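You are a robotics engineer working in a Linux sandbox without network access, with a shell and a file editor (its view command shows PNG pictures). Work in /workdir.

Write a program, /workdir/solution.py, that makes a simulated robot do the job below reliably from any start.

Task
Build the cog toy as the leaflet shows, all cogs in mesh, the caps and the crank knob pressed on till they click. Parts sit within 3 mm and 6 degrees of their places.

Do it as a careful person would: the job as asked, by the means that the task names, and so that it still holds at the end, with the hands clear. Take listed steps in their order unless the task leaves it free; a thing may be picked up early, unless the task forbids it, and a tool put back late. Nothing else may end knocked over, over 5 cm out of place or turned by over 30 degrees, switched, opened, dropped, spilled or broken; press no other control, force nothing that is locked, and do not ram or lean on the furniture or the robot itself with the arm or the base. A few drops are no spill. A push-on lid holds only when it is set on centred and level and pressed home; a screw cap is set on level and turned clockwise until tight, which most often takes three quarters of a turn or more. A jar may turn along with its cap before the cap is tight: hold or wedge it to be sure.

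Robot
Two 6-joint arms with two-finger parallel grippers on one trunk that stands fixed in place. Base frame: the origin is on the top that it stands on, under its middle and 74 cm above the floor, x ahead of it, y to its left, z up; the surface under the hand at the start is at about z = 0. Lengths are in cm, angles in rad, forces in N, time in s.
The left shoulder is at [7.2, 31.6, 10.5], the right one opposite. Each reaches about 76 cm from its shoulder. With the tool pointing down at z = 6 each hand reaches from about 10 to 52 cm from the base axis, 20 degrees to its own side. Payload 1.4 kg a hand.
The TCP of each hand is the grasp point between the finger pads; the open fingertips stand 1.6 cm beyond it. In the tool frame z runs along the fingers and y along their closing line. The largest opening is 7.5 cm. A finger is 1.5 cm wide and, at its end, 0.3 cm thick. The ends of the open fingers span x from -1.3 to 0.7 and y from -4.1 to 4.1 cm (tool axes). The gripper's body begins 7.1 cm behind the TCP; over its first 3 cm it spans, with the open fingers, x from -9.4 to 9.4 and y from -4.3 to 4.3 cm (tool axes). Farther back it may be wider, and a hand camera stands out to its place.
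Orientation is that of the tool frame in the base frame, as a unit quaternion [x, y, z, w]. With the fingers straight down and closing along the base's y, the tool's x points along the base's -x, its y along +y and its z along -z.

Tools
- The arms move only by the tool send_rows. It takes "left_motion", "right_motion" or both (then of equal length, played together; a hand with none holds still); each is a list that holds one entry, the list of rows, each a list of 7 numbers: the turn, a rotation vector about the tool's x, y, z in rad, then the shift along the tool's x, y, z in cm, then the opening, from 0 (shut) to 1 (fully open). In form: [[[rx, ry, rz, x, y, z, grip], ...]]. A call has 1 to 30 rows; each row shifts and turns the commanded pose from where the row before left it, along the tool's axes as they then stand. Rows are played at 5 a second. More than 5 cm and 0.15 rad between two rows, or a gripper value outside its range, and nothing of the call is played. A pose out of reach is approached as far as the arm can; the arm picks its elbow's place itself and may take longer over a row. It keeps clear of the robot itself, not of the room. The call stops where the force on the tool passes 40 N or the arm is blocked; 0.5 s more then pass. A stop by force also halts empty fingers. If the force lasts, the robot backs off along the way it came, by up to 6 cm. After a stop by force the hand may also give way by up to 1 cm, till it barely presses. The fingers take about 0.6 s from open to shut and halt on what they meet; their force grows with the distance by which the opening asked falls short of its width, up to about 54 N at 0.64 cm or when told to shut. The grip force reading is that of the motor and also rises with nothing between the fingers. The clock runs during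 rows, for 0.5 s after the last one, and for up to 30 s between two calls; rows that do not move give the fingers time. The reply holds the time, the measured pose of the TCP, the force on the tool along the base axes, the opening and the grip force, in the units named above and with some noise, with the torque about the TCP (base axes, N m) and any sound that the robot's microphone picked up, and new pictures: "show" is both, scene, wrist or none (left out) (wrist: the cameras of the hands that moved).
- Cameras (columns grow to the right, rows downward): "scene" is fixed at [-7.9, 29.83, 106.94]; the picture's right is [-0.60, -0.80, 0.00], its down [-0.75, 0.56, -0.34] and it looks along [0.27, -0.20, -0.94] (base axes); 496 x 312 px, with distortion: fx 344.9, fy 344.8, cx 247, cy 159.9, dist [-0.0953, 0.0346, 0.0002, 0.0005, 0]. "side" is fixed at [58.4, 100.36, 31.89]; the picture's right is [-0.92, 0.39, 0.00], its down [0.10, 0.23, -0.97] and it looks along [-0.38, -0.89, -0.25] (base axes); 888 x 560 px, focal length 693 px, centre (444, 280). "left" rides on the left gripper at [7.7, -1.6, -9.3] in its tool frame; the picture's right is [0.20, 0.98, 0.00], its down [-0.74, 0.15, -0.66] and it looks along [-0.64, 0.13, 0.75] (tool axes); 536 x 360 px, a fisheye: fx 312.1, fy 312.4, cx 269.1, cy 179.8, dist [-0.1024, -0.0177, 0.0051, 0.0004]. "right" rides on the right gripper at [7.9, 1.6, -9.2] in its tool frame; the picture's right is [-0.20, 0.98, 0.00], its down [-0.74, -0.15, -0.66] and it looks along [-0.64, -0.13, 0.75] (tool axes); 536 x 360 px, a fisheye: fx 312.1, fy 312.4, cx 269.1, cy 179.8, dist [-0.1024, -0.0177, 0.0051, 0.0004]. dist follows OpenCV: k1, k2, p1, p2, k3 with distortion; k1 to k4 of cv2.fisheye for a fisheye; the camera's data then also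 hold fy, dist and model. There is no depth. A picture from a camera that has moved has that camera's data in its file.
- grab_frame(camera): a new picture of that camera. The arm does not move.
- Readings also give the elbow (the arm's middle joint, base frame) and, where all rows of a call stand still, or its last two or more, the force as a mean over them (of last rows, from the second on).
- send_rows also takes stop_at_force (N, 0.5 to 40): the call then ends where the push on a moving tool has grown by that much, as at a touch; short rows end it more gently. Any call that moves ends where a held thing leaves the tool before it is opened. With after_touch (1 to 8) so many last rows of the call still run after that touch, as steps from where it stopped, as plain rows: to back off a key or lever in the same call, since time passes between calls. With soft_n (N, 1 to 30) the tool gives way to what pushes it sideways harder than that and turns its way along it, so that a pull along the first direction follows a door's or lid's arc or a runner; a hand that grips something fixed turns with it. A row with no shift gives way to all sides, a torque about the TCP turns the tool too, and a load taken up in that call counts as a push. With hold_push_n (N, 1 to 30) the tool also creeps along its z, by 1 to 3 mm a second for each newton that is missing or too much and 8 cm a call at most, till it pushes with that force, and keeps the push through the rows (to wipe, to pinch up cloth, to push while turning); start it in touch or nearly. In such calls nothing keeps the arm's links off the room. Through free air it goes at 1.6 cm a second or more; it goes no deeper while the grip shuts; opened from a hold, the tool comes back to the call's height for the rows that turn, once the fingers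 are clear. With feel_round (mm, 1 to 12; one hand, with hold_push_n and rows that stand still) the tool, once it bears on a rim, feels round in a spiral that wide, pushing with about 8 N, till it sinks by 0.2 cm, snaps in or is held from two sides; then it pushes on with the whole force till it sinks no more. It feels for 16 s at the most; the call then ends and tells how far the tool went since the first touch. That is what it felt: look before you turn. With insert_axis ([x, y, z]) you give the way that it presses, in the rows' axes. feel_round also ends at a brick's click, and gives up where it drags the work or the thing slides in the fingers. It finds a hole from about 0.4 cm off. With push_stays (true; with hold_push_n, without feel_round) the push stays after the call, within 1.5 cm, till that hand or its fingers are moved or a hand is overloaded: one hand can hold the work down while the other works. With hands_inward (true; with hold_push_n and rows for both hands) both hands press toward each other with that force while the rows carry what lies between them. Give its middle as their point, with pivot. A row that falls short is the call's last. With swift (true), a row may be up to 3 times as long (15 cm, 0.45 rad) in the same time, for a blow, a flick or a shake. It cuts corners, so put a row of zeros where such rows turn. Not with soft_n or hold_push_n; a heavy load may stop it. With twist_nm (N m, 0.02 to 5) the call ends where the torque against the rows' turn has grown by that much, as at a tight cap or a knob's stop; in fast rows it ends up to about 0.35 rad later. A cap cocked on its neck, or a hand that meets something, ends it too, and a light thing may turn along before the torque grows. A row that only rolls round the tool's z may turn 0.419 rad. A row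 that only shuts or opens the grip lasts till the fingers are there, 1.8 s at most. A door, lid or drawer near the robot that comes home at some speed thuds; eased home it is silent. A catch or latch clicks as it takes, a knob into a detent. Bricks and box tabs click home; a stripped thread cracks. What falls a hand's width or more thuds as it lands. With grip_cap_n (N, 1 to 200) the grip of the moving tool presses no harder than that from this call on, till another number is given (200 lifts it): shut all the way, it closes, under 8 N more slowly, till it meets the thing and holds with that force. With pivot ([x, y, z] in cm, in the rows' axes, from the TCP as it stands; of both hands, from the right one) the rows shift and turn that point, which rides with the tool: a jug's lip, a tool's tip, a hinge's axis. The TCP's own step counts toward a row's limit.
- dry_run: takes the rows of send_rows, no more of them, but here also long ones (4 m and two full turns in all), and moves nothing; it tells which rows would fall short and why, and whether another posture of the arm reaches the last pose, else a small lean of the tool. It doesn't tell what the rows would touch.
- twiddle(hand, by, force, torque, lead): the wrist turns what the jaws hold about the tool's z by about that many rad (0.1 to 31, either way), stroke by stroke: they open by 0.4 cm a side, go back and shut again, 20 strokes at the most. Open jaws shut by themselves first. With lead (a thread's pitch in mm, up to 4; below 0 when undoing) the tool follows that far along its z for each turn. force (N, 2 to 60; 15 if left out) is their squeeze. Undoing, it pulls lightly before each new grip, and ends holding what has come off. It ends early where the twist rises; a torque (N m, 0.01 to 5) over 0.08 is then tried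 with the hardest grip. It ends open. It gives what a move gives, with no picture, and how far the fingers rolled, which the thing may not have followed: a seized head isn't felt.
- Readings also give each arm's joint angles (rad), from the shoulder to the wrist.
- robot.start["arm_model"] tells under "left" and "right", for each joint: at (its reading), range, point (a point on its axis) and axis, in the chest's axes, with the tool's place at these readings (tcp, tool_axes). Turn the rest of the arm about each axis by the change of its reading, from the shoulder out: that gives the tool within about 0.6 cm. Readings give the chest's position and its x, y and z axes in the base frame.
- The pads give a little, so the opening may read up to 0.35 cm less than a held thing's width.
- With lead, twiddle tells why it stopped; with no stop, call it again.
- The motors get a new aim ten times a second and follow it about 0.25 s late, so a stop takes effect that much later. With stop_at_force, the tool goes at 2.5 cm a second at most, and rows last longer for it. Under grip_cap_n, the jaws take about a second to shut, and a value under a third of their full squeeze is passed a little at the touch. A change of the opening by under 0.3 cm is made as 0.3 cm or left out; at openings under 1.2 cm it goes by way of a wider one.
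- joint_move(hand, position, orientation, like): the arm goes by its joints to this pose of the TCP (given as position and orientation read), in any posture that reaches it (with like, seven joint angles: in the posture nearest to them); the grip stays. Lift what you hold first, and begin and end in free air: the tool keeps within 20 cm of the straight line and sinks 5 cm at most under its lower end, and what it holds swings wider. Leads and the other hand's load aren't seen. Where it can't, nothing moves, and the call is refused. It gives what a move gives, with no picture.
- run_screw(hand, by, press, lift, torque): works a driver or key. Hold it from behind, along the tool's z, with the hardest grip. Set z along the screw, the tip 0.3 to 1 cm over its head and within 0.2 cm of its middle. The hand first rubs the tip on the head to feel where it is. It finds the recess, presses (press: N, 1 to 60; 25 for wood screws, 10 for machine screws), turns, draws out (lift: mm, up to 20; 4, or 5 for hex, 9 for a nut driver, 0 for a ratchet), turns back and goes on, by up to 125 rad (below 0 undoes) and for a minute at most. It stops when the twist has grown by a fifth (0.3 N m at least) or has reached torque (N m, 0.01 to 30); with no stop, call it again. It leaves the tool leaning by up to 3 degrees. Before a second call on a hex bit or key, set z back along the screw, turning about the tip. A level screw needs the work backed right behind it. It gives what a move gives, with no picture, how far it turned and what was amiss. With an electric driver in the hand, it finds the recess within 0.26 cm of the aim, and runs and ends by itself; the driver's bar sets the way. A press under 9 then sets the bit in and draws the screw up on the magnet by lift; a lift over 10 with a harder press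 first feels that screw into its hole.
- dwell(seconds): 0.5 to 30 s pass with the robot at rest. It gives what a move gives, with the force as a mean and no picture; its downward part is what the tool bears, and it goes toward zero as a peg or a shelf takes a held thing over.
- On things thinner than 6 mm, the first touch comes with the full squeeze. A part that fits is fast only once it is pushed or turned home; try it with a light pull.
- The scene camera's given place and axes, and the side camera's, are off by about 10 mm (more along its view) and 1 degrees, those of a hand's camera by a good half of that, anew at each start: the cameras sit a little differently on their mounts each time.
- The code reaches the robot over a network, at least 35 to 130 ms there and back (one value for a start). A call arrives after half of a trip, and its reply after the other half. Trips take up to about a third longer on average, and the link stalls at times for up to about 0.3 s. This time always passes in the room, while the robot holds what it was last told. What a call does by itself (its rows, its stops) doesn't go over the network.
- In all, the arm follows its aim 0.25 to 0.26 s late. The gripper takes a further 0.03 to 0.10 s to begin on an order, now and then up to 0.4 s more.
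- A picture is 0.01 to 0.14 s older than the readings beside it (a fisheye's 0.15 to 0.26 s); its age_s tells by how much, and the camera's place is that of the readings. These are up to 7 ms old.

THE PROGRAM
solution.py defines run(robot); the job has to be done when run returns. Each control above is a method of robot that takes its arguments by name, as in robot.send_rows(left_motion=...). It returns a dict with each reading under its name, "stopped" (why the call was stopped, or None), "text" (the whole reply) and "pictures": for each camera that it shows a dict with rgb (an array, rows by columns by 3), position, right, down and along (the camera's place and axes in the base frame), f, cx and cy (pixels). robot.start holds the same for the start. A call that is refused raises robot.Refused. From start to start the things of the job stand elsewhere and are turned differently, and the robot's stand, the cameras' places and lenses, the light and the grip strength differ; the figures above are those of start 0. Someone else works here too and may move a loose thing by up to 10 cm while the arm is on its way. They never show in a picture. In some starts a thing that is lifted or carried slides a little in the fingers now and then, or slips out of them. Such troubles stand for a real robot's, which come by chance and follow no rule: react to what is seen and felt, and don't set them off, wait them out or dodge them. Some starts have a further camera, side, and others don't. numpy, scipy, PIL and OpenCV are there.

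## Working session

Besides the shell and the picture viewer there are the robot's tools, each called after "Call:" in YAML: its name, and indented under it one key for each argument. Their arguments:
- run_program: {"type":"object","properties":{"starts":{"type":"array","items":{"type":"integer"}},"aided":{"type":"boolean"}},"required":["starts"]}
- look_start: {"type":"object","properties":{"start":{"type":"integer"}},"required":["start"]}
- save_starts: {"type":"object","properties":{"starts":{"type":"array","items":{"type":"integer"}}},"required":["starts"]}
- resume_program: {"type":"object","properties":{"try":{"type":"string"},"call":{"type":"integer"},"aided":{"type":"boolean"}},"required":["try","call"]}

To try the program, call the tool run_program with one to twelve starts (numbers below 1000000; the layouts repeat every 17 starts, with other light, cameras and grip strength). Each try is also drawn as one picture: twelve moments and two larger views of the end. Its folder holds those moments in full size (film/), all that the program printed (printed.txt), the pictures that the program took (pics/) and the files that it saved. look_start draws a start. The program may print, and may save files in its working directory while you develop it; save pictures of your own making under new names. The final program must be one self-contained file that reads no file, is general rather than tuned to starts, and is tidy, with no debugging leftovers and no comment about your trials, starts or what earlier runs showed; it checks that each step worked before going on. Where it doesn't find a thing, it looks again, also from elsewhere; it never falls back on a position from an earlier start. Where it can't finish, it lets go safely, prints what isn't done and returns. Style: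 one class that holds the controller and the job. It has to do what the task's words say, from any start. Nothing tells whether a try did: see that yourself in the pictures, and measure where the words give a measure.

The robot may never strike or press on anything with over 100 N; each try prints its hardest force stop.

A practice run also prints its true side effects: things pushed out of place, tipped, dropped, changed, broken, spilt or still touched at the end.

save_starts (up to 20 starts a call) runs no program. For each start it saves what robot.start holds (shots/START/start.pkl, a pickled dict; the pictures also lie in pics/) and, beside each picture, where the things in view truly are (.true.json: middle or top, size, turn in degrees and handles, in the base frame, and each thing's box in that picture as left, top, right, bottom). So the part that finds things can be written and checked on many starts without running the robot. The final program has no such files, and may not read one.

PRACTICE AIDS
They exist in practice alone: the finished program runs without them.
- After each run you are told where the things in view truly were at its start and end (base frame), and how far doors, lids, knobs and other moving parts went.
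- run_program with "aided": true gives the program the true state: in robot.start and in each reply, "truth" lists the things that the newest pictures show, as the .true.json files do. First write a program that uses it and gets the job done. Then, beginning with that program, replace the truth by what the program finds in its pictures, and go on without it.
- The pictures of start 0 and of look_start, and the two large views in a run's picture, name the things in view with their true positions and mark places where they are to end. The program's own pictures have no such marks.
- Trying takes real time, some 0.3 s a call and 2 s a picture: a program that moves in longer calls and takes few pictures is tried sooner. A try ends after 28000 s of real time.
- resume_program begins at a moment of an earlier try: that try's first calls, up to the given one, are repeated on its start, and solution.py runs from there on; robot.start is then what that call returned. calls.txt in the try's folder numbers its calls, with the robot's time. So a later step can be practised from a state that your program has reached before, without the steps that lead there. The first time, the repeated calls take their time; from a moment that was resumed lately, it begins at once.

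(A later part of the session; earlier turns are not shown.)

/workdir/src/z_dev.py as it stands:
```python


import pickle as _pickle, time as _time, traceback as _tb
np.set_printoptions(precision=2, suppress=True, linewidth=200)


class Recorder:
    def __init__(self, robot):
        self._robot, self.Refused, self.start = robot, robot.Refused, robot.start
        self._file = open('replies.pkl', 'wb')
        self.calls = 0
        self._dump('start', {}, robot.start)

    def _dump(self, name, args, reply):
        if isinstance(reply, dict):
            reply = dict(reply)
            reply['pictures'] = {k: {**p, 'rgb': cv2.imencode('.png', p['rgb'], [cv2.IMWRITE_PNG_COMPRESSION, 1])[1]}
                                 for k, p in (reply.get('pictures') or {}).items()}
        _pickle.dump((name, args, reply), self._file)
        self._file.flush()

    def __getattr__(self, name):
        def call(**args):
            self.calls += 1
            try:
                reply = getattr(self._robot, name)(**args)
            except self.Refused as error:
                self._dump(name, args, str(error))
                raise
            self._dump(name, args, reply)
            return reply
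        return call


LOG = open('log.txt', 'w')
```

```bash
cd /workdir/runs; cd $(ls | tail -1); pwd; grep -n '=====\|TROUBLE' log.txt; awk '/=====/{n++} n==1' log.txt | cut -c1-260
```

```text
/workdir/runs/008_start9
24:22 ===== short spacer 1 [('left', np.float64(0.3), np.float64(10.0)), ('left', np.float64(0.4), np.float64(0.0)), ('right', np.float64(0.3), np.float64(0.0)), ('right', np.float64(0.1), np.float64(0.0))]
56:52 ===== short spacer 2 [('left', np.float64(0.4), np.float64(10.0)), ('left', np.float64(0.4), np.float64(10.0)), ('right', np.float64(0.3), np.float64(0.0))]
83:77 ===== short spacer 3 [('left', np.float64(0.6), np.float64(10.0)), ('left', np.float64(0.6), np.float64(10.0))]
113:105 ===== short spacer 4 [('left', np.float64(1.4), np.float64(20.0))]
144:134 ===== tall spacer 0 [('left', np.float64(0.4), np.float64(10.0))]
178:166 ===== green cog 2 [('right', np.float64(0.2), np.float64(0.0))]
208:194 ===== red cog 0 [('right', np.float64(0.4), np.float64(10.0))]
238:222 ===== cap 0 [('left', np.float64(0.3), np.float64(0.0)), ('left', np.float64(0.3), np.float64(0.0)), ('right', np.float64(0.4), np.float64(10.0)), ('right', np.float64(0.3), np.float64(10.0)), ('right', np.float64(0.6), np.float64(0.0))]
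271:253 ===== cap 2 [('left', np.float64(0.4), np.float64(10.0)), ('right', np.float64(0.3), np.float64(10.0)), ('right', np.float64(0.1), np.float64(0.0)), ('right', np.float64(0.1), np.float64(0.0))]
22 ===== short spacer 1 [('left', np.float64(0.3), np.float64(10.0)), ('left', np.float64(0.4), np.float64(0.0)), ('right', np.float64(0.3), np.float64(0.0)), ('right', np.float64(0.1), np.float64(0.0))]
22 travel right [ 20.93 -43.11   5.22] [3.62 3.62 3.62 3.62 3.62 3.62]
23 hover 0.82195944 [-0.26  0.17  0.19 -0.   -0.   -0.  ] [0.02 0.03 0.07]
23   recal [ 0.07 -0.07 -0.03] z 0.16256981950738073
24   glide [-0.36  0.15 -2.49] miss [-0.05  0.03 -0.04] [-0.17 -0.06 -0.2 ] F [ 1.3 -0.2  1.6] op 4.0  
25   glide [ 0.05 -0.03 -0.56] miss [-0.06 -0.01  0.  ] [ 0.16  0.18 -0.19] F [-0.5 -0.3 -0.4] op 4.0  
26   glide [ 0.06  0.01 -0.4 ] miss [ 0.01 -0.09 -0.01] [ 0.07 -0.03 -0.08] F [ 0.7 -0.5  0.7] op 4.0  
27   glide [-0.01  0.09  0.01] miss [-0.01 -0.06 -0.06] [ 0.07 -0.03 -0.16] F [-1.5  1.  -0.5] op 4.0  
28 gripped 1.94 56.2 [1.  0.3 0.7]
29   glide [0.  0.  3.2] miss [-0.18  0.16 -0.28] [0.29 0.38 0.02] F [-1.4  0.2 -0.6] op 1.94  
29 travel right [26.42 -1.23  9.45] [1.29 1.3  1.3  1.3  1.3  1.3 ]
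30 held 0.69583243 42 [-0.12 -0.05  0.01 -0.    0.01 -0.  ] [0.04 0.02 0.06 0.01 0.01 0.  ]
30 board 0.9189648 282 [ 0.23 -0.09 -0.04 -0.    0.   -0.  ] [0.01 0.01 0.02 0.   0.   0.  ]
31   glide [-0.05  0.08 -0.63] miss [ 0.04 -0.02  0.04] [-0.44  0.08 -0.18] F [-0.1  0.2  0.2] op 1.94  
32   glide [-0.04  0.02 -0.04] miss [-0.   -0.03 -0.11] [-0.03  0.04  0.32] F [0.5 0.7 0.9] op 1.94  
33   glide [0.   0.03 0.11] miss [ 0.04 -0.03 -0.1 ] [-0.03  0.04  0.32] F [ 0.1  0.  -0.5] op 1.94  
34   glide [-0.04  0.03  0.1 ] miss [-0.06  0.02 -0.11] [0.1  0.25 0.05] F [0.5 0.2 0.6] op 1.94  
35   glide [ 0.06 -0.02  0.11] miss [-0.03  0.05  0.07] [0.14 0.04 0.13] F [-0.1  0.  -0.2] op 1.94  
36   glide [ 0.03 -0.05 -0.07] miss [-0.03  0.07  0.07] [0.15 0.03 0.05] F [-0.8  0.6 -0.7] op 1.94  
37   glide [ 0.03 -0.07 -0.07] miss [0.01 0.08 0.08] [ 0.2  -0.07  0.05] F [-0.6  0.8  0.7] op 1.94  
38 held 0.77272725 44 [-0.09 -0.09  0.   -0.    0.02 -0.  ] [0.04 0.02 0.06 0.01 0.01 0.  ]
38 board 0.92010564 269 [-0.01  0.01 -0.02  0.    0.    0.  ] [0.01 0.01 0.02 0.   0.   0.  ]
39   glide [-0.05 -0.02 -0.49] miss [ 0.09 -0.01 -0.03] [-0.19  0.02 -0.4 ] F [-0.1 -0.1  0.7] op 1.94  
40   glide [-0.09  0.01  0.03] miss [ 0.06 -0.15 -0.07] [-0.38 -0.1  -0.35] F [-0.2  1.1  0. ] op 1.94  
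41   glide [-0.06  0.15  0.07] miss [ 0.05 -0.08 -0.02] [-0.08 -0.2  -0.25] F [-0.2  0.4 -0.2] op 1.94  
42   glide [-0.05  0.08  0.02] miss [ 0.01 -0.04 -0.01] [-0.12  0.01 -0.15] F [-0.6 -2.  -0.9] op 1.94  
43   glide [-0.01  0.04  0.01] miss [-0.04  0.08 -0.  ] [ 0.19 -0.08  0.4 ] F [ 0.4  0.3 -0.5] op 1.94  
44   glide [ 0.04 -0.08  0.  ] miss [-0.06  0.07  0.03] [0.22 0.08 0.36] F [1.  1.1 0.4] op 1.94  
45   glide [ 0.06 -0.07 -0.03] miss [-0.08 -0.03  0.01] [-0.    0.24  0.18] F [-0.2  0.4 -0.2] op 1.94  
46   glide [ 0.08  0.03 -0.71] miss [-0.02  0.04  0.43] [ 0.25 -0.16 -0.08] F [ 1.  -0.5  1.2] op 1.94  
48   glide [ 0.02 -0.03 -1.43] miss [-0.04 -0.04 -0.05] [-0.25  0.1  -0.11] F [0.6 0.7 0.3] op 1.94  
51   glide [-0.02 -0.05  2.88] miss [-0.02 -0.01 -0.44] [-0.34  0.43  0.05] F [-0.1 -0.4 -0.5] op 3.04  
```

```bash
cd /workdir/runs; ls -l --time-style=full-iso 007*/replies.pkl | awk '{print $7,$9}'; cd 008_start9; ls -l --time-style=full-iso pics/*.png | awk '{print substr($7,1,8),$9}' | awk 'NR%6==0' | tr '\n' ' '; echo; sed -n '22p;52p;77p;105p;134p;166p;194p;222p;253p;284p' calls.txt | tr '\n' ' '; echo; grep 'hover\|held\|board\|gripped\|recal' log.txt | cut -c1-150 | tail -50; tail -9 log.txt | cut -c1-250;  awk '/=====/{n++} n==8' log.txt | tail -5 | cut -c1-250; nproc; top -bn1 | head -12
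```

```text
08:45:59.952384228 007_start22/replies.pkl
08:45:55.444827404 007_start24/replies.pkl
08:45:55.493218848 007_start6/replies.pkl
08:45:58.621794986 007_start9/replies.pkl
00:00:00 pics/003_left.png 00:00:00 pics/011_left.png 00:00:00 pics/019_right.png 00:00:00 pics/027_right.png 00:00:00 pics/060_right.png 00:00:00 pics/090_right.png 00:00:00 pics/122_left.png 00:00:00 pics/154_left.png 00:00:00 pics/190_left.png 00:00:00 pics/220_right.png 00:00:00 pics/251_right.png 00:00:00 pics/284_left.png 00:00:00 pics/316_right.png 
22 54.5 s send_rows 52 89.9 s send_rows 77 118.8 s send_rows 105 152.6 s send_rows 134 183.2 s send_rows 166 219.1 s send_rows 194 254.1 s send_rows 222 286.4 s send_rows 253 321.3 s send_rows 284 358.7 s send_rows 
66 board 0.9258142 316 [ 0.01  0.07  0.01  0.   -0.    0.  ] [0.01 0.01 0.01 0.   0.   0.  ]
79 hover 0.66060233 [ 0.58  0.13  0.18 -0.   -0.    0.  ] [0.06 0.03 0.07]
79   recal [-0.07 -0.01 -0.28] z -0.10748965614867508
86 gripped 1.92 56.0 [ 0.7 -0.7  4.7]
88 held 0.68 50 [-0.12  0.02 -0.04  0.    0.01 -0.  ] [0.05 0.01 0.06 0.01 0.01 0.  ]
88 board 0.54740244 258 [ 0.09  0.06  0.03 -0.   -0.   -0.  ] [0.02 0.02 0.03 0.   0.   0.  ]
96 held 0.7910263 49 [-0.09  0.01 -0.06  0.    0.02  0.  ] [0.05 0.01 0.06 0.01 0.01 0.  ]
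96 board 0.55476105 246 [ 0.37 -0.01  0.01  0.   -0.01  0.02] [0.03 0.01 0.03 0.   0.   0.  ]
106 hover 0.74895245 [-0.2  -0.18  0.1   0.   -0.   -0.  ] [0.07 0.03 0.07]
106   recal [0.03 0.02 0.  ] z 0.10695519315115717
110 gripped 1.94 55.9 [-0.4 -0.5  1.7]
112 held 0.6569831 47 [-0.05 -0.   -0.    0.    0.01  0.  ] [0.05 0.02 0.06 0.01 0.01 0.  ]
112 board 0.8509023 200 [ 0.51  0.07 -0.12  0.01  0.01 -0.01] [0.02 0.01 0.02 0.   0.   0.  ]
120 held 0.65957445 47 [-0.06 -0.02  0.   -0.    0.    0.  ] [0.05 0.02 0.06 0.01 0.01 0.  ]
120 board 0.48857757 188 [-0.46 -0.1   0.14 -0.   -0.01  0.01] [0.02 0.01 0.03 0.   0.   0.  ]
135 hover 0.756975 [-0.05 -0.12  0.01  0.   -0.    0.  ] [0.02 0.05 0.07]
135   recal [ 0.    0.01 -0.  ] z 0.01395671721621226
142 gripped 1.96 55.4 [-0.4 -1.  -0.2]
144 held 0.7837165 49 [-0.27 -0.05  0.07  0.   -0.04  0.  ] [0.04 0.01 0.06 0.01 0.01 0.  ]
144 board 0.84443194 373 [ 0.22 -0.04 -0.04  0.    0.    0.  ] [0.01 0.02 0.02 0.   0.   0.  ]
152 held 0.8533466 49 [-0.25 -0.03  0.05  0.   -0.04  0.  ] [0.04 0.01 0.06 0.01 0.01 0.  ]
152 board 0.8610422 339 [ 0.06  0.04 -0.01 -0.    0.    0.  ] [0.01 0.02 0.02 0.   0.   0.  ]
168 hover 0.7598378 [ 0.1   0.18  0.04  0.   -0.   -0.  ] [0.02 0.03 0.06]
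168   recal [-0.02 -0.02 -0.01] z 0.029955854888949758
172 gripped 2.46 56.2 [0.3 0.5 2.3]
174 held 0.79161453 116 [-0.06 -0.05 -0.07 -0.   -0.02 -0.01] [0.03 0.01 0.04 0.01 0.01 0.  ]
174 board 0.8824335 307 [-0.05 -0.13 -0.22 -0.    0.01 -0.  ] [0.01 0.01 0.02 0.   0.   0.  ]
180 held 0.74358976 117 [-0.1  -0.06 -0.07 -0.   -0.01 -0.01] [0.03 0.01 0.04 0.01 0.01 0.  ]
180 board 0.88709533 306 [-0.   -0.02  0.01 -0.    0.   -0.  ] [0.01 0.01 0.01 0.   0.   0.  ]
195 hover 0.80427045 [-0.    0.03 -0.09  0.    0.   -0.  ] [0.02 0.02 0.04]
195   recal [0.01 0.   0.04] z -0.04919793860593106
202 gripped 2.46 56.4 [-0.8 -0.7  1.6]
204 held 0.83051586 167 [ 0.01 -0.13 -0.05 -0.    0.01  0.  ] [0.02 0.01 0.03 0.   0.   0.  ]
204 board 0.85790664 85 [ 0.17 -0.1  -0.24 -0.    0.   -0.  ] [0.03 0.01 0.04 0.   0.   0.  ]
212 held 0.8203593 167 [-0.   -0.11 -0.03 -0.    0.01  0.  ] [0.02 0.01 0.03 0.   0.   0.  ]
212 board 0.82818425 94 [ 0.01  0.03  0.01 -0.    0.    0.  ] [0.03 0.01 0.04 0.   0.   0.  ]
224 hover 0.9736842 [ 0.08  0.1  -0.    0.   -0.    0.  ] [0.05 0.01 0.08]
224   recal [-0.02 -0.   -0.01] z -0.011793607603591258
231 gripped 1.96 55.8 [-0.3  0.3  0.5]
233 held 0.94736844 19 [ 0.02 -0.06  0.09 -0.    0.   -0.  ] [0.05 0.02 0.06 0.01 0.02 0.  ]
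233 board 0.8030054 334 [ 0.11  0.05 -0.08  0.    0.    0.  ] [0.01 0.01 0.02 0.   0.   0.  ]
239 held 0.94736844 19 [ 0.06 -0.05  0.08 -0.   -0.   -0.  ] [0.05 0.02 0.06 0.01 0.02 0.  ]
239 board 0.780882 319 [0.08 0.06 0.   0.   0.   0.01] [0.01 0.01 0.02 0.   0.   0.  ]
255 hover 0.94736844 [-0.24 -0.02 -0.04  0.    0.   -0.  ] [0.04 0.01 0.09]
255   recal [0.02 0.01 0.07] z 0.026753454457707083
259 gripped 1.98 55.8 [-0.5 -0.5 -0.4]
261 held 0.93333334 15 [ 0.08 -0.08  0.02 -0.   -0.   -0.  ] [0.04 0.02 0.06 0.01 0.02 0.  ]
261 board 0.7882059 326 [ 0.07 -0.1  -0.11 -0.    0.   -0.  ] [0.01 0.01 0.02 0.   0.   0.  ]
269 held 1.0 15 [ 0.03 -0.08  0.02 -0.    0.    0.  ] [0.04 0.02 0.06 0.01 0.02 0.  ]
269 board 0.7639299 307 [-0.03  0.04  0.01 -0.    0.    0.  ] [0.01 0.01 0.02 0.   0.   0.  ]
272   glide [0.01 0.06 0.02] miss [-0.04 -0.06  0.  ] [ 0.15 -0.11 -0.05] F [ 0.  -0.2  0.3] op 1.98  
273   glide [ 0.04  0.06 -0.  ] miss [-0.06  0.08  0.14] [-0.02 -0.26  0.06] F [-0.7 -0.2 -0.6] op 1.98  
274   glide [ 0.06 -0.08 -0.14] miss [-0.01  0.05  0.06] [-0.17  0.05 -0.12] F [-0.2 -1.3 -0.1] op 1.98  
275   glide [ 0.01 -0.05 -0.06] miss [0.03 0.15 0.01] [ 0.11 -0.24  0.19] F [ 0.  -0.6  0.4] op 1.98  
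276   glide [-0.03 -0.15 -0.01] miss [ 0.03  0.07 -0.  ] [-0.01 -0.02  0.1 ] F [1.6 0.3 0.3] op 1.98  
277   glide [-0.03 -0.07 -0.7 ] miss [-0.09 -0.05  0.03] [-0.18  0.13  0.1 ] F [0.9 0.9 0.4] op 1.98  
279   glide [ 0.1   0.06 -0.72] miss [-0.07 -0.05  0.47] [-0.14  0.03  0.1 ] F [-0.2  0.7  4.5] op 1.98  
282   glide [0.07 0.07 1.84] miss [-0.03 -0.04 -0.85] [-0.    0.22 -0.01] F [-1.4 -0.2 -0.1] op 3.08  
283 travel right [ 19.44 -43.43  14.  ] [0.05 0.5  0.05 0.5  0.5  0.5 ]
245   glide [-0.04  0.01  0.09] miss [-0.09  0.11 -0.03] [ 0.25  0.29 -0.03] F [ 0.4  0.3 -0.4] op 1.96  
246   glide [ 0.09 -0.11  0.03] miss [ 0.12 -0.1   0.23] [-0.5  -0.52 -0.14] F [1.5 0.2 0.4] op 1.96  
247   glide [-0.12  0.1  -0.93] miss [-0.02  0.12  0.25] [-0.21 -0.25  0.33] F [-1.3  0.6  0.3] op 1.96  
249   glide [ 0.03 -0.06 -0.94] miss [-0.   -0.05  0.33] [-0.22 -0.25  0.28] F [1.2 0.  4. ] op 1.96  
252   glide [-0.06  0.07  2.3 ] miss [-0.07  0.06 -0.5 ] [ 0.45  0.64 -0.01] F [-1.6  1.2 -0.5] op 3.04  
2
top - 09:04:19 up  1:20,  0 users,  load average: 0.06, 0.02, 0.02
Tasks: 80 total, 1 running, 79 sleep, 0 d-sleep, 0 stopped, 0 zombie
%Cpu(s):  0.0 us,  2.5 sy,  0.0 ni, 97.5 id,  0.0 wa,  0.0 hi,  0.0 si,  0.0 st 
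MiB Mem :   3984.7 total,   3626.2 free,    309.6 used,    268.6 buff/cache     
MiB Swap:      0.0 total,      0.0 free,      0.0 used.   3675.2 avail Mem 

  PID USER      PR  NI    VIRT    RES    SHR S  %CPU  %MEM     TIME+ COMMAND
    1 root      10 -10   64800  12864   9976 S   0.0   0.3   0:11.45 process_a+
    2 root      20   0       0      0      0 S   0.0   0.0   0:00.00 kthreadd
    3 root      20   0       0      0      0 S   0.0   0.0   0:00.00 pool_work+
    4 root       0 -20       0      0      0 I   0.0   0.0   0:00.00 kworker/R+
    5 root       0 -20       0      0      0 I   0.0   0.0   0:00.00 kworker/R+
```

```bash
cd /workdir; ls; ls src dev; wc -l src/*.py; cat src/build.sh; cat src/a_base.py
```

```text
dev
pics
runs
shots
solution.py
src
start0
v
dev:
__pycache__
ba.pkl
ba.py
ba2.py
ba3.pkl
ba3.py
base.py
c1.py
eng.py
k1.py
k2.py
k3.py
kin.py
replay.py
show.py
t1.py
t2.pkl
t2.py
t3.py
t_cls.py
t_cov.py
t_sur.py
t_x.py
vis0.py

src:
a_base.py
b_ctrl.py
build.sh
c_job.py
m_exp.py
m_survey.py
z_dev.py
  464 src/a_base.py
  596 src/b_ctrl.py
  124 src/c_job.py
   27 src/m_exp.py
   10 src/m_survey.py
   35 src/z_dev.py
 1256 total
#!/bin/bash
# usage: build.sh main-file
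cd /workdir/src; cat a_base.py b_ctrl.py $(ls c_*.py 2>/dev/null) z_dev.py $1 > ../solution.py; python -c "compile(open('/workdir/solution.py').read(),'s','exec')"
"""Builds the cog toy of the leaflet with two arms and their hand cameras.

The hand cameras survey the table; the same pictures calibrate the arms. Each part is then
measured from close by, picked, measured again in the fingers together with the board, put on
its axle and checked. Lengths are in cm, angles in rad, poses are 4 x 4 matrices.
"""
from types import SimpleNamespace as Record

import cv2
import numpy as np
from numpy.linalg import inv, norm
from scipy.spatial.transform import Rotation

DEG = np.pi / 180

# The arm: the offset before each joint, the joint axes, and the TCP beyond the last joint.
LINKS = np.array([(0, 0, 10.51), (2, 0, 0), (0, 0, 26.4), (-6, 0, 24.5), (0, 0, 7.35), (0, 0, 0)])
AXES = np.eye(3)[[2, 1, 1, 1, 0, 2]]
TCP = np.array([4.4, 0, 16.7])
FULL_OPENING = 7.5
# What the readings do not tell, as a mean and a spread: joint offsets, the camera's mount,
# sag per N m of gravity, and backlash.
ERROR_MEAN = np.array([[0] * 6, [0] * 6, [0, .06, .07, .35, 2, 0], [-.15, 0, 0, 0, 0, -.04]]) * DEG
ERROR_SPREAD = np.array([[1.5, 1.5, 1.5, 3, 3, 3], [30, 30, 30, .7, .7, .7],
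                         [.01, .1, .15, .4, .8, .8], [.1, .05, .03, .05, .1, .1]]) * DEG
STAND_SPREAD = np.array([1, 1, 1, .015, .015, .015])
# A finger's corners in the tool frame, level by level, with y counted from its pad.
FINGER = np.array([[(.7, 0, 1.6), (.7, .3, 1.6), (-.6, .3, 1.6), (-.6, 0, 1.6)],
                   [(.7, 0, -1.3), (.7, .75, -1.3), (-3.5, .9, -1.3), (-3.5, 0, -1.3)],
                   [(.8, 0, -4.8), (.8, 2.4, -4.8), (-5.8, 2.3, -3.1), (-5.8, 0, -3.1)],
                   [(.8, 0, -6.8), (.8, 2.5, -6.8), (-9.8, 2.5, -3.5), (-9.8, 0, -3.5)]])

PAD = np.array([.08, 0, 1.15])
TRANSIT = 9.3
CELL, MAP_CORNER, MAP_SIZE = .25, np.array([-30, -100]), (800, 520)

# The toy. Axles: place on the board and height of the top.
BOARD = Record(length=29.6, width=16., corner=1.5, height=1.98)
AXLES = np.array([(-8.832, .802, 7.5), (-3.305, -1.777, 6.5), (.628, 2.897, 6.),
                  (5.213, -.32, 6.), (9.965, 2.649, 6.)])
AXLE_RADIUS = .49
HUB_RADIUS = 1.26
DISC = 1.18
PINION = Record(teeth=8, foot=1.5)
PIN = Record(offset=2.75, radius=.37, height=.95)
TOOTH = ((-.552, .325), (0, .281), (.388, .133))
# Width is where the fingers hold a part, and tips how high above its foot they end.
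KINDS = {
    'short spacer': Record(colour='white', radius=1., height=.9, teeth=0, width=2., tips=.12),
    'tall spacer': Record(colour='black', radius=1., height=2.4, teeth=0, width=2., tips=1.),
    'cap': Record(colour='orange', radius=1.04, height=1.5, teeth=0, width=2.08, tips=.25),
    'knob': Record(colour='wood', radius=.9, height=4., teeth=0, width=1.8, tips=2.2),
    'red cog': Record(colour='red', radius=4.4, height=2.2, teeth=16, width=2.52, tips=1.36),
    'yellow cog': Record(colour='yellow', radius=3.9, height=2.7, teeth=14, width=4.78, tips=1.5),
    'green cog': Record(colour='green', radius=2.9, height=2.2, teeth=10, width=2.52, tips=1.36),
    'blue cog': Record(colour='blue', radius=3.4, height=2.2, teeth=12, width=2.52, tips=1.36),
    'purple cog': Record(colour='purple', radius=2.9, height=2.2, teeth=10, width=2.52, tips=1.36),
}
# The leaflet's steps: the part, its axle and the height at which it ends.
SEAT = BOARD.height + .9
STEPS = ([('short spacer', axle, BOARD.height) for axle in (1, 2, 3, 4)]
         + [('tall spacer', 0, BOARD.height), ('green cog', 2, SEAT), ('yellow cog', 1, SEAT),
            ('blue cog', 3, SEAT), ('purple cog', 4, SEAT), ('red cog', 0, BOARD.height + 2.4)]
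         + [('cap', axle, AXLES[axle, 2] - .8) for axle in range(5)]
         + [('knob', 0, BOARD.height + 2.4 + DISC)])
LEAFLET = Record(width=42., lean=27 * DEG, wall=18.)

# Hand poses that between them show the whole table: bearing, reach, height, tilt and roll.
SURVEY = [(-70, 20, 14, 0, -50), (-30, 20, 14, 10, -50), (-10, 20, 14, 20, -50),
          (20, 20, 14, 20, -50), (30, 24, 14, 20, -50), (50, 24, 14, 0, -80), (40, 20, 14, 0, 50),
          (40, 20, 14, 0, 80), (30, 24, 14, 0, 50), (-10, 20, 14, 20, 50), (-40, 20, 14, 0, 80)]

# Colours as log red/green, log blue/green and log brightness, each relative to the table.
TABLE_CHROMA = (-.11, -.18)
PALETTE = [('table', 0, 0, 0), ('table', 0, .04, -.45), ('white', .11, .12, .3),
           ('white', .17, .13, -.15), ('black', .08, .08, -1.15), ('black', .17, .18, -.65),
           ('wood', .31, -.15, .15),
           ('wood', .41, -.24, -.45), ('wood', .17, -.1, .3), ('orange', .67, -.52, -.1),
           ('orange', .8, -.65, -.6), ('orange', .55, -.34, 0),
           ('red', .9, .07, -.45), ('red', 1.2, 0, -1.1), ('yellow', .34, -.7, 0),
           ('yellow', .45, -1.2, -.6), ('green', -.33, -.3, -.35), ('green', -.55, -.55, -.9),
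           ('blue', -.27, .6, -.5), ('purple', .47, .72, -.7)]
COLOURS = ['hidden'] + sorted({entry[0] for entry in PALETTE})


# ---------------------------------------------------------------- poses and the arm's geometry

def pose(shift=(0, 0, 0), turn=(0, 0, 0)):
    """Poses from shifts and rotation vectors, singly or stacked."""
    shift, turn = np.broadcast_arrays(np.array(shift, float), np.array(turn, float))
    out = np.zeros(shift.shape[:-1] + (4, 4))
    matrices = Rotation.from_rotvec(turn.reshape(-1, 3).copy()).as_matrix()
    out[..., :3, :3] = matrices.reshape(shift.shape + (3,))
    out[..., :3, 3] = shift
    out[..., 3, 3] = 1
    return out


def about(axis, angle):
    """A turn about the axis 'x', 'y' or 'z'."""
    return pose(turn=np.multiply.outer(angle, np.eye(3)['xyz'.index(axis)]))


def raised(frame, height):
    return pose(np.multiply.outer(height, (0, 0, 1))) @ frame


def gap(to, origin):
    """The shift and the turn, along the base axes, that lead from one pose to another."""
    turn = to[..., :3, :3] @ np.swapaxes(origin[..., :3, :3], -1, -2)
    vector = Rotation.from_matrix(turn.reshape(-1, 3, 3)).as_rotvec().reshape(turn.shape[:-1])
    return np.concatenate([to[..., :3, 3] - origin[..., :3, 3], vector], -1)


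def moved(frame, step):
    """The pose after such a shift and turn."""
    out = pose(turn=step[..., 3:]) @ frame
    out[..., :3, 3] = frame[..., :3, 3] + step[..., :3]
    return out


def apply(frame, points):
    return points @ np.swapaxes(frame[..., :3, :3], -1, -2) + frame[..., None, :3, 3]


def unit(vectors):
    return vectors / (norm(vectors, axis=-1, keepdims=True) + 1e-12)


def wrap(angle, period=2 * np.pi):
    return (angle + period / 2) % period - period / 2


def heading(frame):
    """The turn about the vertical of a thing that stands or lies, told by its y axis."""
    return np.arctan2(-frame[..., 0, 1], frame[..., 1, 1])


def joint_frames(foot, angles):
    """The frames of the six joints and, last, that of the TCP."""
    links = pose(LINKS, AXES * angles[..., None])
    frames = [pose(foot)]
    for joint in range(6):
        frames.append(frames[-1] @ links[..., joint, :, :])
    return frames[1:] + [frames[-1] @ pose(TCP)]


def forward(foot, angles):
    return joint_frames(foot, angles)[-1]


def inverse(foot, tool):
    """The joint angles for tool poses; not a number where the arm is too short."""
    wrist = tool[..., :3, 3] - tool[..., :3, :3] @ TCP - foot
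    swing = np.arctan2(wrist[..., 1], wrist[..., 0])
    rest = about('z', -swing) @ tool
    pitch = np.arctan2(rest[..., 0, 2], rest[..., 2, 2]) % (2 * np.pi)
    out = norm(wrist[..., :2], axis=-1) - LINKS[1, 0] - LINKS[4, 2] * np.sin(pitch)
    up = wrist[..., 2] - LINKS[0, 2] - LINKS[4, 2] * np.cos(pitch)
    upper, fore = LINKS[2, 2], norm(LINKS[3])
    cosine = (out ** 2 + up ** 2 - upper ** 2 - fore ** 2) / (2 * upper * fore)
    bend = np.arccos(np.where(np.abs(cosine) < .97, cosine, np.nan))
    shoulder = np.arctan2(out, up) - np.arctan2(fore * np.sin(bend), upper + fore * np.cos(bend))
    elbow = bend - np.arctan2(LINKS[3, 0], LINKS[3, 2])
    return np.stack([swing, shoulder, elbow, pitch - shoulder - elbow,
                     -np.arcsin(rest[..., 1, 2].clip(-1, 1)),
                     np.arctan2(rest[..., 1, 0], rest[..., 1, 1])], -1)


def gravity_torques(angles):
    """What the arm's own weight puts on each joint, in N m."""
    frames = joint_frames((0, 0, 0), angles)
    at = [frame[..., :3, 3] for frame in frames]
    masses = [(1, 1.3, (at[1] + at[2]) / 2), (2, 1., (at[2] + at[3]) / 2), (3, .6, at[4]),
              (5, .9, apply(frames[6], np.array([[-3., 0, -9]]))[..., 0, :])]
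    return np.stack([sum((np.cross(centre - at[joint], (0, 0, -.0981 * mass))
                          * (frames[joint][..., :3, :3] @ AXES[joint])).sum(-1)
                         for last, mass, centre in masses if last >= joint)
                     for joint in range(6)], -1)


def finger_corners(opening):
    """Both fingers' corners, as (finger, level, corner, xyz)."""
    one = FINGER + (0, opening / 2, 0)
    return np.array([one, one * (1, -1, 1)])


def hand_points(opening):
    """Points on the hand in the tool frame, each with the room to be kept below it."""
    corners = finger_corners(opening)
    flank = np.linspace(corners[:, :, 1], corners[:, :, 2], 4, axis=2)
    corners = np.concatenate([corners[:, :, [0, 3]], flank], 2)
    edges = np.linspace(corners[:, :-1], corners[:, 1:], 4, endpoint=False).reshape(-1, 3)
    block = [(x, y, z) for x, z, half in ((9.4, -8, 3), (6.5, -7.6, 3), (9.4, -10.5, 3), (-9.4, -9, 4))
             for y in (-half, 0, half)]
    points = np.vstack([edges, corners[:, -1].reshape(-1, 3), block])
    return np.c_[points, (.2 * (1.6 - points[:, 2])).clip(0, .6)]


def wrist_points(frames):
    """Points on the wrist's motor, which stands out behind the roll axis, and on its sides."""
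    return apply(frames[3], np.array([(-8.5, y, z) for y in (-3, 3) for z in (3.5, 11)]
                                     + [(-4, 0, 0), (0, -4.5, 7), (0, 4.5, 7)], float))


# ---------------------------------------------------------------- models of the things

def circle(radius, sides=32):
    angle = np.arange(sides) * 2 * np.pi / sides
    return radius * np.c_[np.cos(angle), np.sin(angle)] / np.cos(np.pi / sides) ** .5


def toothed(teeth):
    flank = np.array([(teeth / 4 + out, -half) for out, half in TOOTH])
    flank[0, 0] = np.sqrt(flank[0, 0] ** 2 - flank[0, 1] ** 2)
    tooth = np.vstack([flank, flank[::-1] * (1, -1)])
    return np.vstack([tooth @ turn[:2, :2].T
                      for turn in about('z', np.arange(teeth) * 2 * np.pi / teeth)])


def board_outline():
    inner = np.array([BOARD.length, BOARD.width]) / 2 - BOARD.corner
    arcs = []
    for quarter, signs in enumerate(((1, 1), (-1, 1), (-1, -1), (1, -1))):
        angle = (quarter + np.linspace(0, 1, 6)) * np.pi / 2
        arcs.append(inner * signs + BOARD.corner * np.c_[np.cos(angle), np.sin(angle)])
    sides = [np.linspace(arcs[i][-1], arcs[(i + 1) % 4][0], (46, 24)[i % 2])[1:-1]
             for i in range(4)]
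    return np.vstack([piece for pair in zip(arcs, sides) for piece in pair])


def solid(outline, bottom, top, at=(0, 0), rounding=0., chamfer=0., levels=3, drawn=True):
    """An upright prism. Each sample of its edges holds a point, a tangent, the normals of the
    two faces that meet there, and whether it is sharp enough to show inside the silhouette."""
    profile = [(0, bottom)]
    if rounding:
        profile += [(rounding * (1 - np.cos(a)), top - rounding * (1 - np.sin(a)))
                    for a in np.linspace(0, np.pi / 2, 5)]
    else:
        profile += [(0, top - chamfer), (chamfer, top)] if chamfer else [(0, top)]
    following = np.roll(outline, -1, 0)
    along = np.c_[unit(following - outline), np.zeros(len(outline))]
    out, up = np.cross(along, (0, 0, 1)), np.array([0, 0, 1.]) + 0 * along
    middles = np.c_[(outline + following) / 2 + at, np.zeros(len(outline))]
    corners = np.c_[outline + at, np.zeros(len(outline))]
    slopes = unit(np.diff(profile, axis=0))
    faces = [-up] + [rise * out + inset * up for inset, rise in slopes] + [up]
    samples = [(middles - inset * out + z * up, along, faces[i], faces[i + 1],
                up * (i == 0 or not rounding)) for i, (inset, z) in enumerate(profile)]
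    samples += [(corners + z * up, up, out, np.roll(out, 1, 0), 0 * up)
                for z in np.linspace(bottom, profile[1][1], 2 * levels + 1)[1::2]]
    rim = np.vstack([corners, middles])[:, :2] - at
    return Record(edges=np.hstack(samples).transpose(1, 0, 2)[:None if drawn else 0],
                  at=np.array(at, float), bottom=bottom, top=top - .4 * (rounding + chamfer),
                  bearings=np.arctan2(rim[:, 1], rim[:, 0]), radii=norm(rim, axis=1))


def bore(radius, height, facing):
    """The mouth of a hole in a face that looks up (1) or down (-1)."""
    ring = np.c_[circle(radius, 20), np.full(20, height)]
    inward, normal = unit(-ring * (1, 1, 0)), np.tile((0., 0, facing), (20, 1))
    return Record(edges=np.stack([ring, np.cross(inward, normal), normal, normal,
                                  np.abs(normal)], 1), radii=None)


def model(kind):
    """A part's solids, with the origin in the middle of the face that goes down."""
    spec = KINDS[kind]
    mouths = [bore(.52, 0, -1), bore(.52, spec.height, 1)]
    if kind == 'cap':
        return [solid(circle(spec.radius), 0, spec.height, rounding=.34), mouths[0]]
    if kind == 'knob':
        return [solid(circle(spec.radius), 0, spec.height, rounding=.3, levels=8),
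                bore(PIN.radius, 0, -1)]
    if not spec.teeth:
        return [solid(circle(spec.radius), 0, spec.height)] + mouths
    if kind == 'yellow cog':
        upper = solid(toothed(PINION.teeth), PINION.foot, spec.height, levels=1)
    else:
        upper = solid(circle(HUB_RADIUS), DISC, spec.height, levels=2)
    return [solid(toothed(spec.teeth), 0, DISC, levels=1), upper] + mouths


def first_hit(shape, eye, rays):
    """How far rays from the eye go before they meet one of the solids."""
    nearest = np.full(len(rays), np.inf)
    rise = np.where(np.abs(rays[:, 2]) < 1e-9, 1e-9, rays[:, 2])
    flat = (rays[:, :2] ** 2).sum(1) + 1e-12
    for body in shape:
        if body.radii is None:
            continue
        start = eye[:2] - body.at
        middle = -(rays[:, :2] @ start) / flat
        half = np.sqrt(np.maximum(middle ** 2 - (start @ start - body.radii.max() ** 2) / flat, 0))
        ends = np.sort([(body.bottom - eye[2]) / rise, (body.top - eye[2]) / rise], 0)
        enter = np.maximum(np.maximum(ends[0], middle - half), 0)
        leave = np.minimum(ends[1], middle + half)
        which = np.flatnonzero(leave > enter)
        run = enter[which, None] + (leave - enter)[which, None] * np.linspace(.02, .98, 12)
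        x, y = (start[i] + run * rays[which, i, None] for i in (0, 1))
        inside = np.hypot(x, y) + .02 < np.interp(np.arctan2(y, x), body.bearings, body.radii,
                                                  period=2 * np.pi)
        nearest[which] = np.minimum(nearest[which], np.where(inside, run, np.inf).min(1))
    return nearest


def visible_edges(shape, frame, eye, others=()):
    """The edge samples that an eye sees: points, tangents and outward directions in the thing's
    frame, and which of them lie on a silhouette. Others are (shape, pose) that may hide them."""
    points, tangents, one, two, sharp = np.vstack([b.edges for b in shape]).transpose(1, 0, 2)
    toward = apply(inv(frame), eye[None]) - points
    fronts = [(toward * normal).sum(1) > 0 for normal in (one, two)]
    outline = fronts[0] != fronts[1]
    keep = np.flatnonzero(outline | (fronts[0] & (sharp[:, 2] > 0)))
    rays = apply(frame, points[keep]) - eye
    reach = norm(rays, axis=1)
    hits = [first_hit(body, apply(inv(at), eye[None])[0], unit(rays) @ at[:3, :3])
            for body, at in [(shape, frame), *others]]
    keep = keep[np.min(hits, 0) > reach - .25]
    return points[keep], tangents[keep], (one + two)[keep], outline[keep]


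# ---------------------------------------------------------------- pictures

def stretch(lens, angle):
    """The distorted radius of a ray at this angle (fisheye) or slope (plain lens)."""
    terms = lens['dist'] if lens.get('model') == 'fisheye' else np.take(lens['dist'], (0, 1, 4))
    return angle * np.polyval([*terms[::-1], 1], angle ** 2)


def project(lens, points):
    """The pixels of points given in the camera's frame."""
    radius = np.hypot(points[..., 0], points[..., 1]) + 1e-9
    angle = np.arctan2(radius, points[..., 2])
    scale = np.where(angle < 1.25, stretch(lens, angle), 9) / radius
    return points[..., :2] * scale[..., None] * (lens['f'], lens['fy']) + (lens['cx'], lens['cy'])


def unproject(lens, pixels):
    """The unit rays of pixels, in the camera's frame."""
    flat = (np.asarray(pixels, float) - (lens['cx'], lens['cy'])) / (lens['f'], lens['fy'])
    table = np.linspace(0, 1.25, 500)
    angle = np.interp(norm(flat, axis=-1), stretch(lens, table), table)[..., None]
    return np.concatenate([np.sin(angle) * unit(flat), np.cos(angle)], -1)


def pixels_of(view, points):
    return project(view.lens, apply(inv(view.camera), points))


def lookup(image, pixels):
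    """The image's values at these pixels; zero outside it."""
    column, row = np.moveaxis(np.rint(pixels).astype(int), -1, 0)
    inside = (column >= 0) & (column < image.shape[1]) & (row >= 0) & (row < image.shape[0])
    return image[row * inside, column * inside] * inside


def shows(view, *colours):
    return np.isin(view.labels, [COLOURS.index(colour) for colour in colours])


def classify(rgb, usable, chroma):
    """Each pixel's colour name as an index, and the table's own chroma in this picture."""
    logs = np.log(cv2.GaussianBlur(rgb, (0, 0), .8) + 4)
    tone = np.dstack([logs[..., 0] - logs[..., 1], logs[..., 2] - logs[..., 1], logs.mean(2)])
    coarse, fit = tone[::4, ::4], usable[::4, ::4] & (tone[::4, ::4, 2] > 4)
    for width in (.16, .1, .07):
        table = fit & (norm(coarse[..., :2] - chroma, axis=2) < width)
        if table.sum() > 150:
            chroma = np.median(coarse[table][:, :2], 0)
    weight = table.astype(np.float32)
    overall = np.median(coarse[table if table.sum() > 150 else fit][:, 2])
    local = ((cv2.GaussianBlur(coarse[..., 2] * weight, (0, 0), 6) + .01 * overall)
             / (cv2.GaussianBlur(weight, (0, 0), 6) + .01))
    tone[..., :2] -= chroma
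    tone[..., 2] -= cv2.resize(local, rgb.shape[1::-1])
    scale = np.float32([1, 1, .16])
    marks = np.float32([entry[1:] for entry in PALETTE])
    nearest = (tone @ (2 * marks * scale).T - marks ** 2 @ scale).argmax(2)
    names = np.uint8([COLOURS.index(entry[0]) for entry in PALETTE])
    return names[nearest] * usable, chroma


def find_edges(image, pixels, normals, width):
    """The offset and the strength of the best edge along each normal. In a one-channel image
    only a fall counts."""
    step = .5 if width < 8 else 1.
    run = np.arange(-width - 3 * step, width + 3.2 * step, step)
    spots = (pixels[:, None] + normals[:, None] * run[:, None]).astype(np.float32)
    side = np.float32(.7 * normals[:, None, ::-1] * (1, -1))
    profile = sum(cv2.remap(image, spots + k * side, None, cv2.INTER_CUBIC,
                            borderMode=cv2.BORDER_REPLICATE) for k in (-1, 0, 1)) / 3
    change = (profile[:, 3:] + profile[:, 2:-1] - profile[:, 1:-2] - profile[:, :-3]) / 2
    strength = norm(change, axis=2) if change.ndim == 3 else np.maximum(-change, 0)
    offsets = (run[2:-3] + run[3:-2]) / 2
    before, at, after = strength[:, :-2], strength[:, 1:-1], strength[:, 2:]
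    score = at * (at >= before) * (at >= after) * np.exp(-.5 * (offsets / width) ** 2)
    best = np.arange(len(score)), score.argmax(1)
    vertex = (before - after)[best] / ((before + after - 2 * at)[best] - 1e-9)
    return offsets[best[1]] + step / 2 * vertex.clip(-2, 2), at[best] * (score[best] > 0)


def view_noise(view, frame, slack=1.):
    """The covariance that a picture's own uncertain place gives the pose of a thing in it."""
    lever = np.eye(6)
    lever[:3, 3:] = np.cross(frame[:3, 3] - view.camera[:3, 3], np.eye(3))
    return lever * (slack * np.repeat((.06, .002), 3)) ** 2 @ lever.T


def fit(view, shape, frame, covariance, coarse=(), fine=(2.5, 1.5, 1.2), region=None, others=()):
    """Fits a model to a picture: with the coarse widths its silhouette to a region, then with
    the fine ones all its edges to the colours. None where too little of it is in sight."""
    prior, guess = np.eye(7) / .3 ** 2, frame
    prior[:6, :6] = inv(covariance + 1e-10 * np.eye(6))
    if len(coarse):
        region = cv2.GaussianBlur(region.astype(np.float32) * 60, (0, 0), 1)
    bias, edges, seen_at = 0., None, None
    for count, width in enumerate((*coarse, *fine)):
        rough = count < len(coarse)
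        if edges is None or norm(gap(frame, seen_at) * (1, 1, 1, 5, 5, 5)) > .3:
            edges, seen_at = visible_edges(shape, frame, view.camera[:3, 3], others), frame
        points, tangents, outward = (vectors @ frame[:3, :3].T for vectors in edges[:3])
        around = pixels_of(view, points + frame[:3, 3] + .01 * np.eye(4)[:, None, 1:])
        pixels, slopes = around[0], (around[1:] - around[0]).transpose(1, 2, 0) / .01
        normals = unit((slopes @ tangents[..., None])[:, ::-1, 0] * (1, -1))
        pull = (normals[..., None] * slopes).sum(1)
        sign = np.where((pull * outward).sum(1) < 0, -1, 1)[:, None]
        use = lookup(view.clear, pixels) & (edges[3] | (not rough))
        if use.sum() < 12:
            return None
        normals, pull, points = (normals * sign)[use], (pull * sign)[use], points[use]
        offset, strength = find_edges(region if rough else view.rgb, pixels[use], normals, width)
        rows = np.c_[pull, np.cross(points, pull), edges[3][use]]
        trust = np.minimum(strength / 12, 1) * min(1, 80 / use.sum()) / (1.5 if rough else .5) ** 2
        offset = offset - bias * rows[:, 6]
        state, step = np.r_[gap(frame, guess), bias], np.zeros(7)
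        for scale in (width, width / 2, max(width / 4, .4)):
            weight = trust / (1 + ((offset - rows @ step) / scale) ** 2)
            normal, gradient = rows.T * weight @ rows, rows.T @ (weight * offset)
            step = np.linalg.solve(normal + prior, gradient - prior @ state)
        frame, bias = moved(frame, step[:6]), bias + step[6]
    left = offset - rows @ step
    agree = (np.abs(left) < (2 if rough else .8)) * np.minimum(strength / 6, 1)
    # What the picture alone says of the pose, as an offset from the result and its covariance.
    alone = inv(normal + np.diag(np.array([3, 3, 3, .3, .3, .3, .3]) ** -2.))
    return Record(pose=frame, support=agree.mean(), count=int(use.sum()),
                  share=use.sum() / len(use), offset=(alone @ (gradient - normal @ step))[:6],
                  covariance=alone[:6, :6], spread=inv(normal + prior)[:6, :6],
                  pixels=pixels[use], agree=agree)


def best_rectangle(gain, cell, pattern, headings):
    """The (column, row, heading) where a pattern, a function of x and y in cm, gains most."""
    x, y = np.meshgrid(*[np.arange(-24, 24 + cell / 2, cell)] * 2)
    results = []
    for angle in headings:
        cos, sin = np.cos(angle), np.sin(angle)
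        kernels = pattern(cos * x + sin * y, cos * y - sin * x)
        score = sum(cv2.filter2D(np.float32(layer), -1, np.float32(kernel / kernel.sum()),
                                 borderType=cv2.BORDER_CONSTANT)
                    for layer, kernel in zip(gain, kernels))
        _, top, _, where = cv2.minMaxLoc(score)
        results.append((top, *where, angle))
    return max(results)
```

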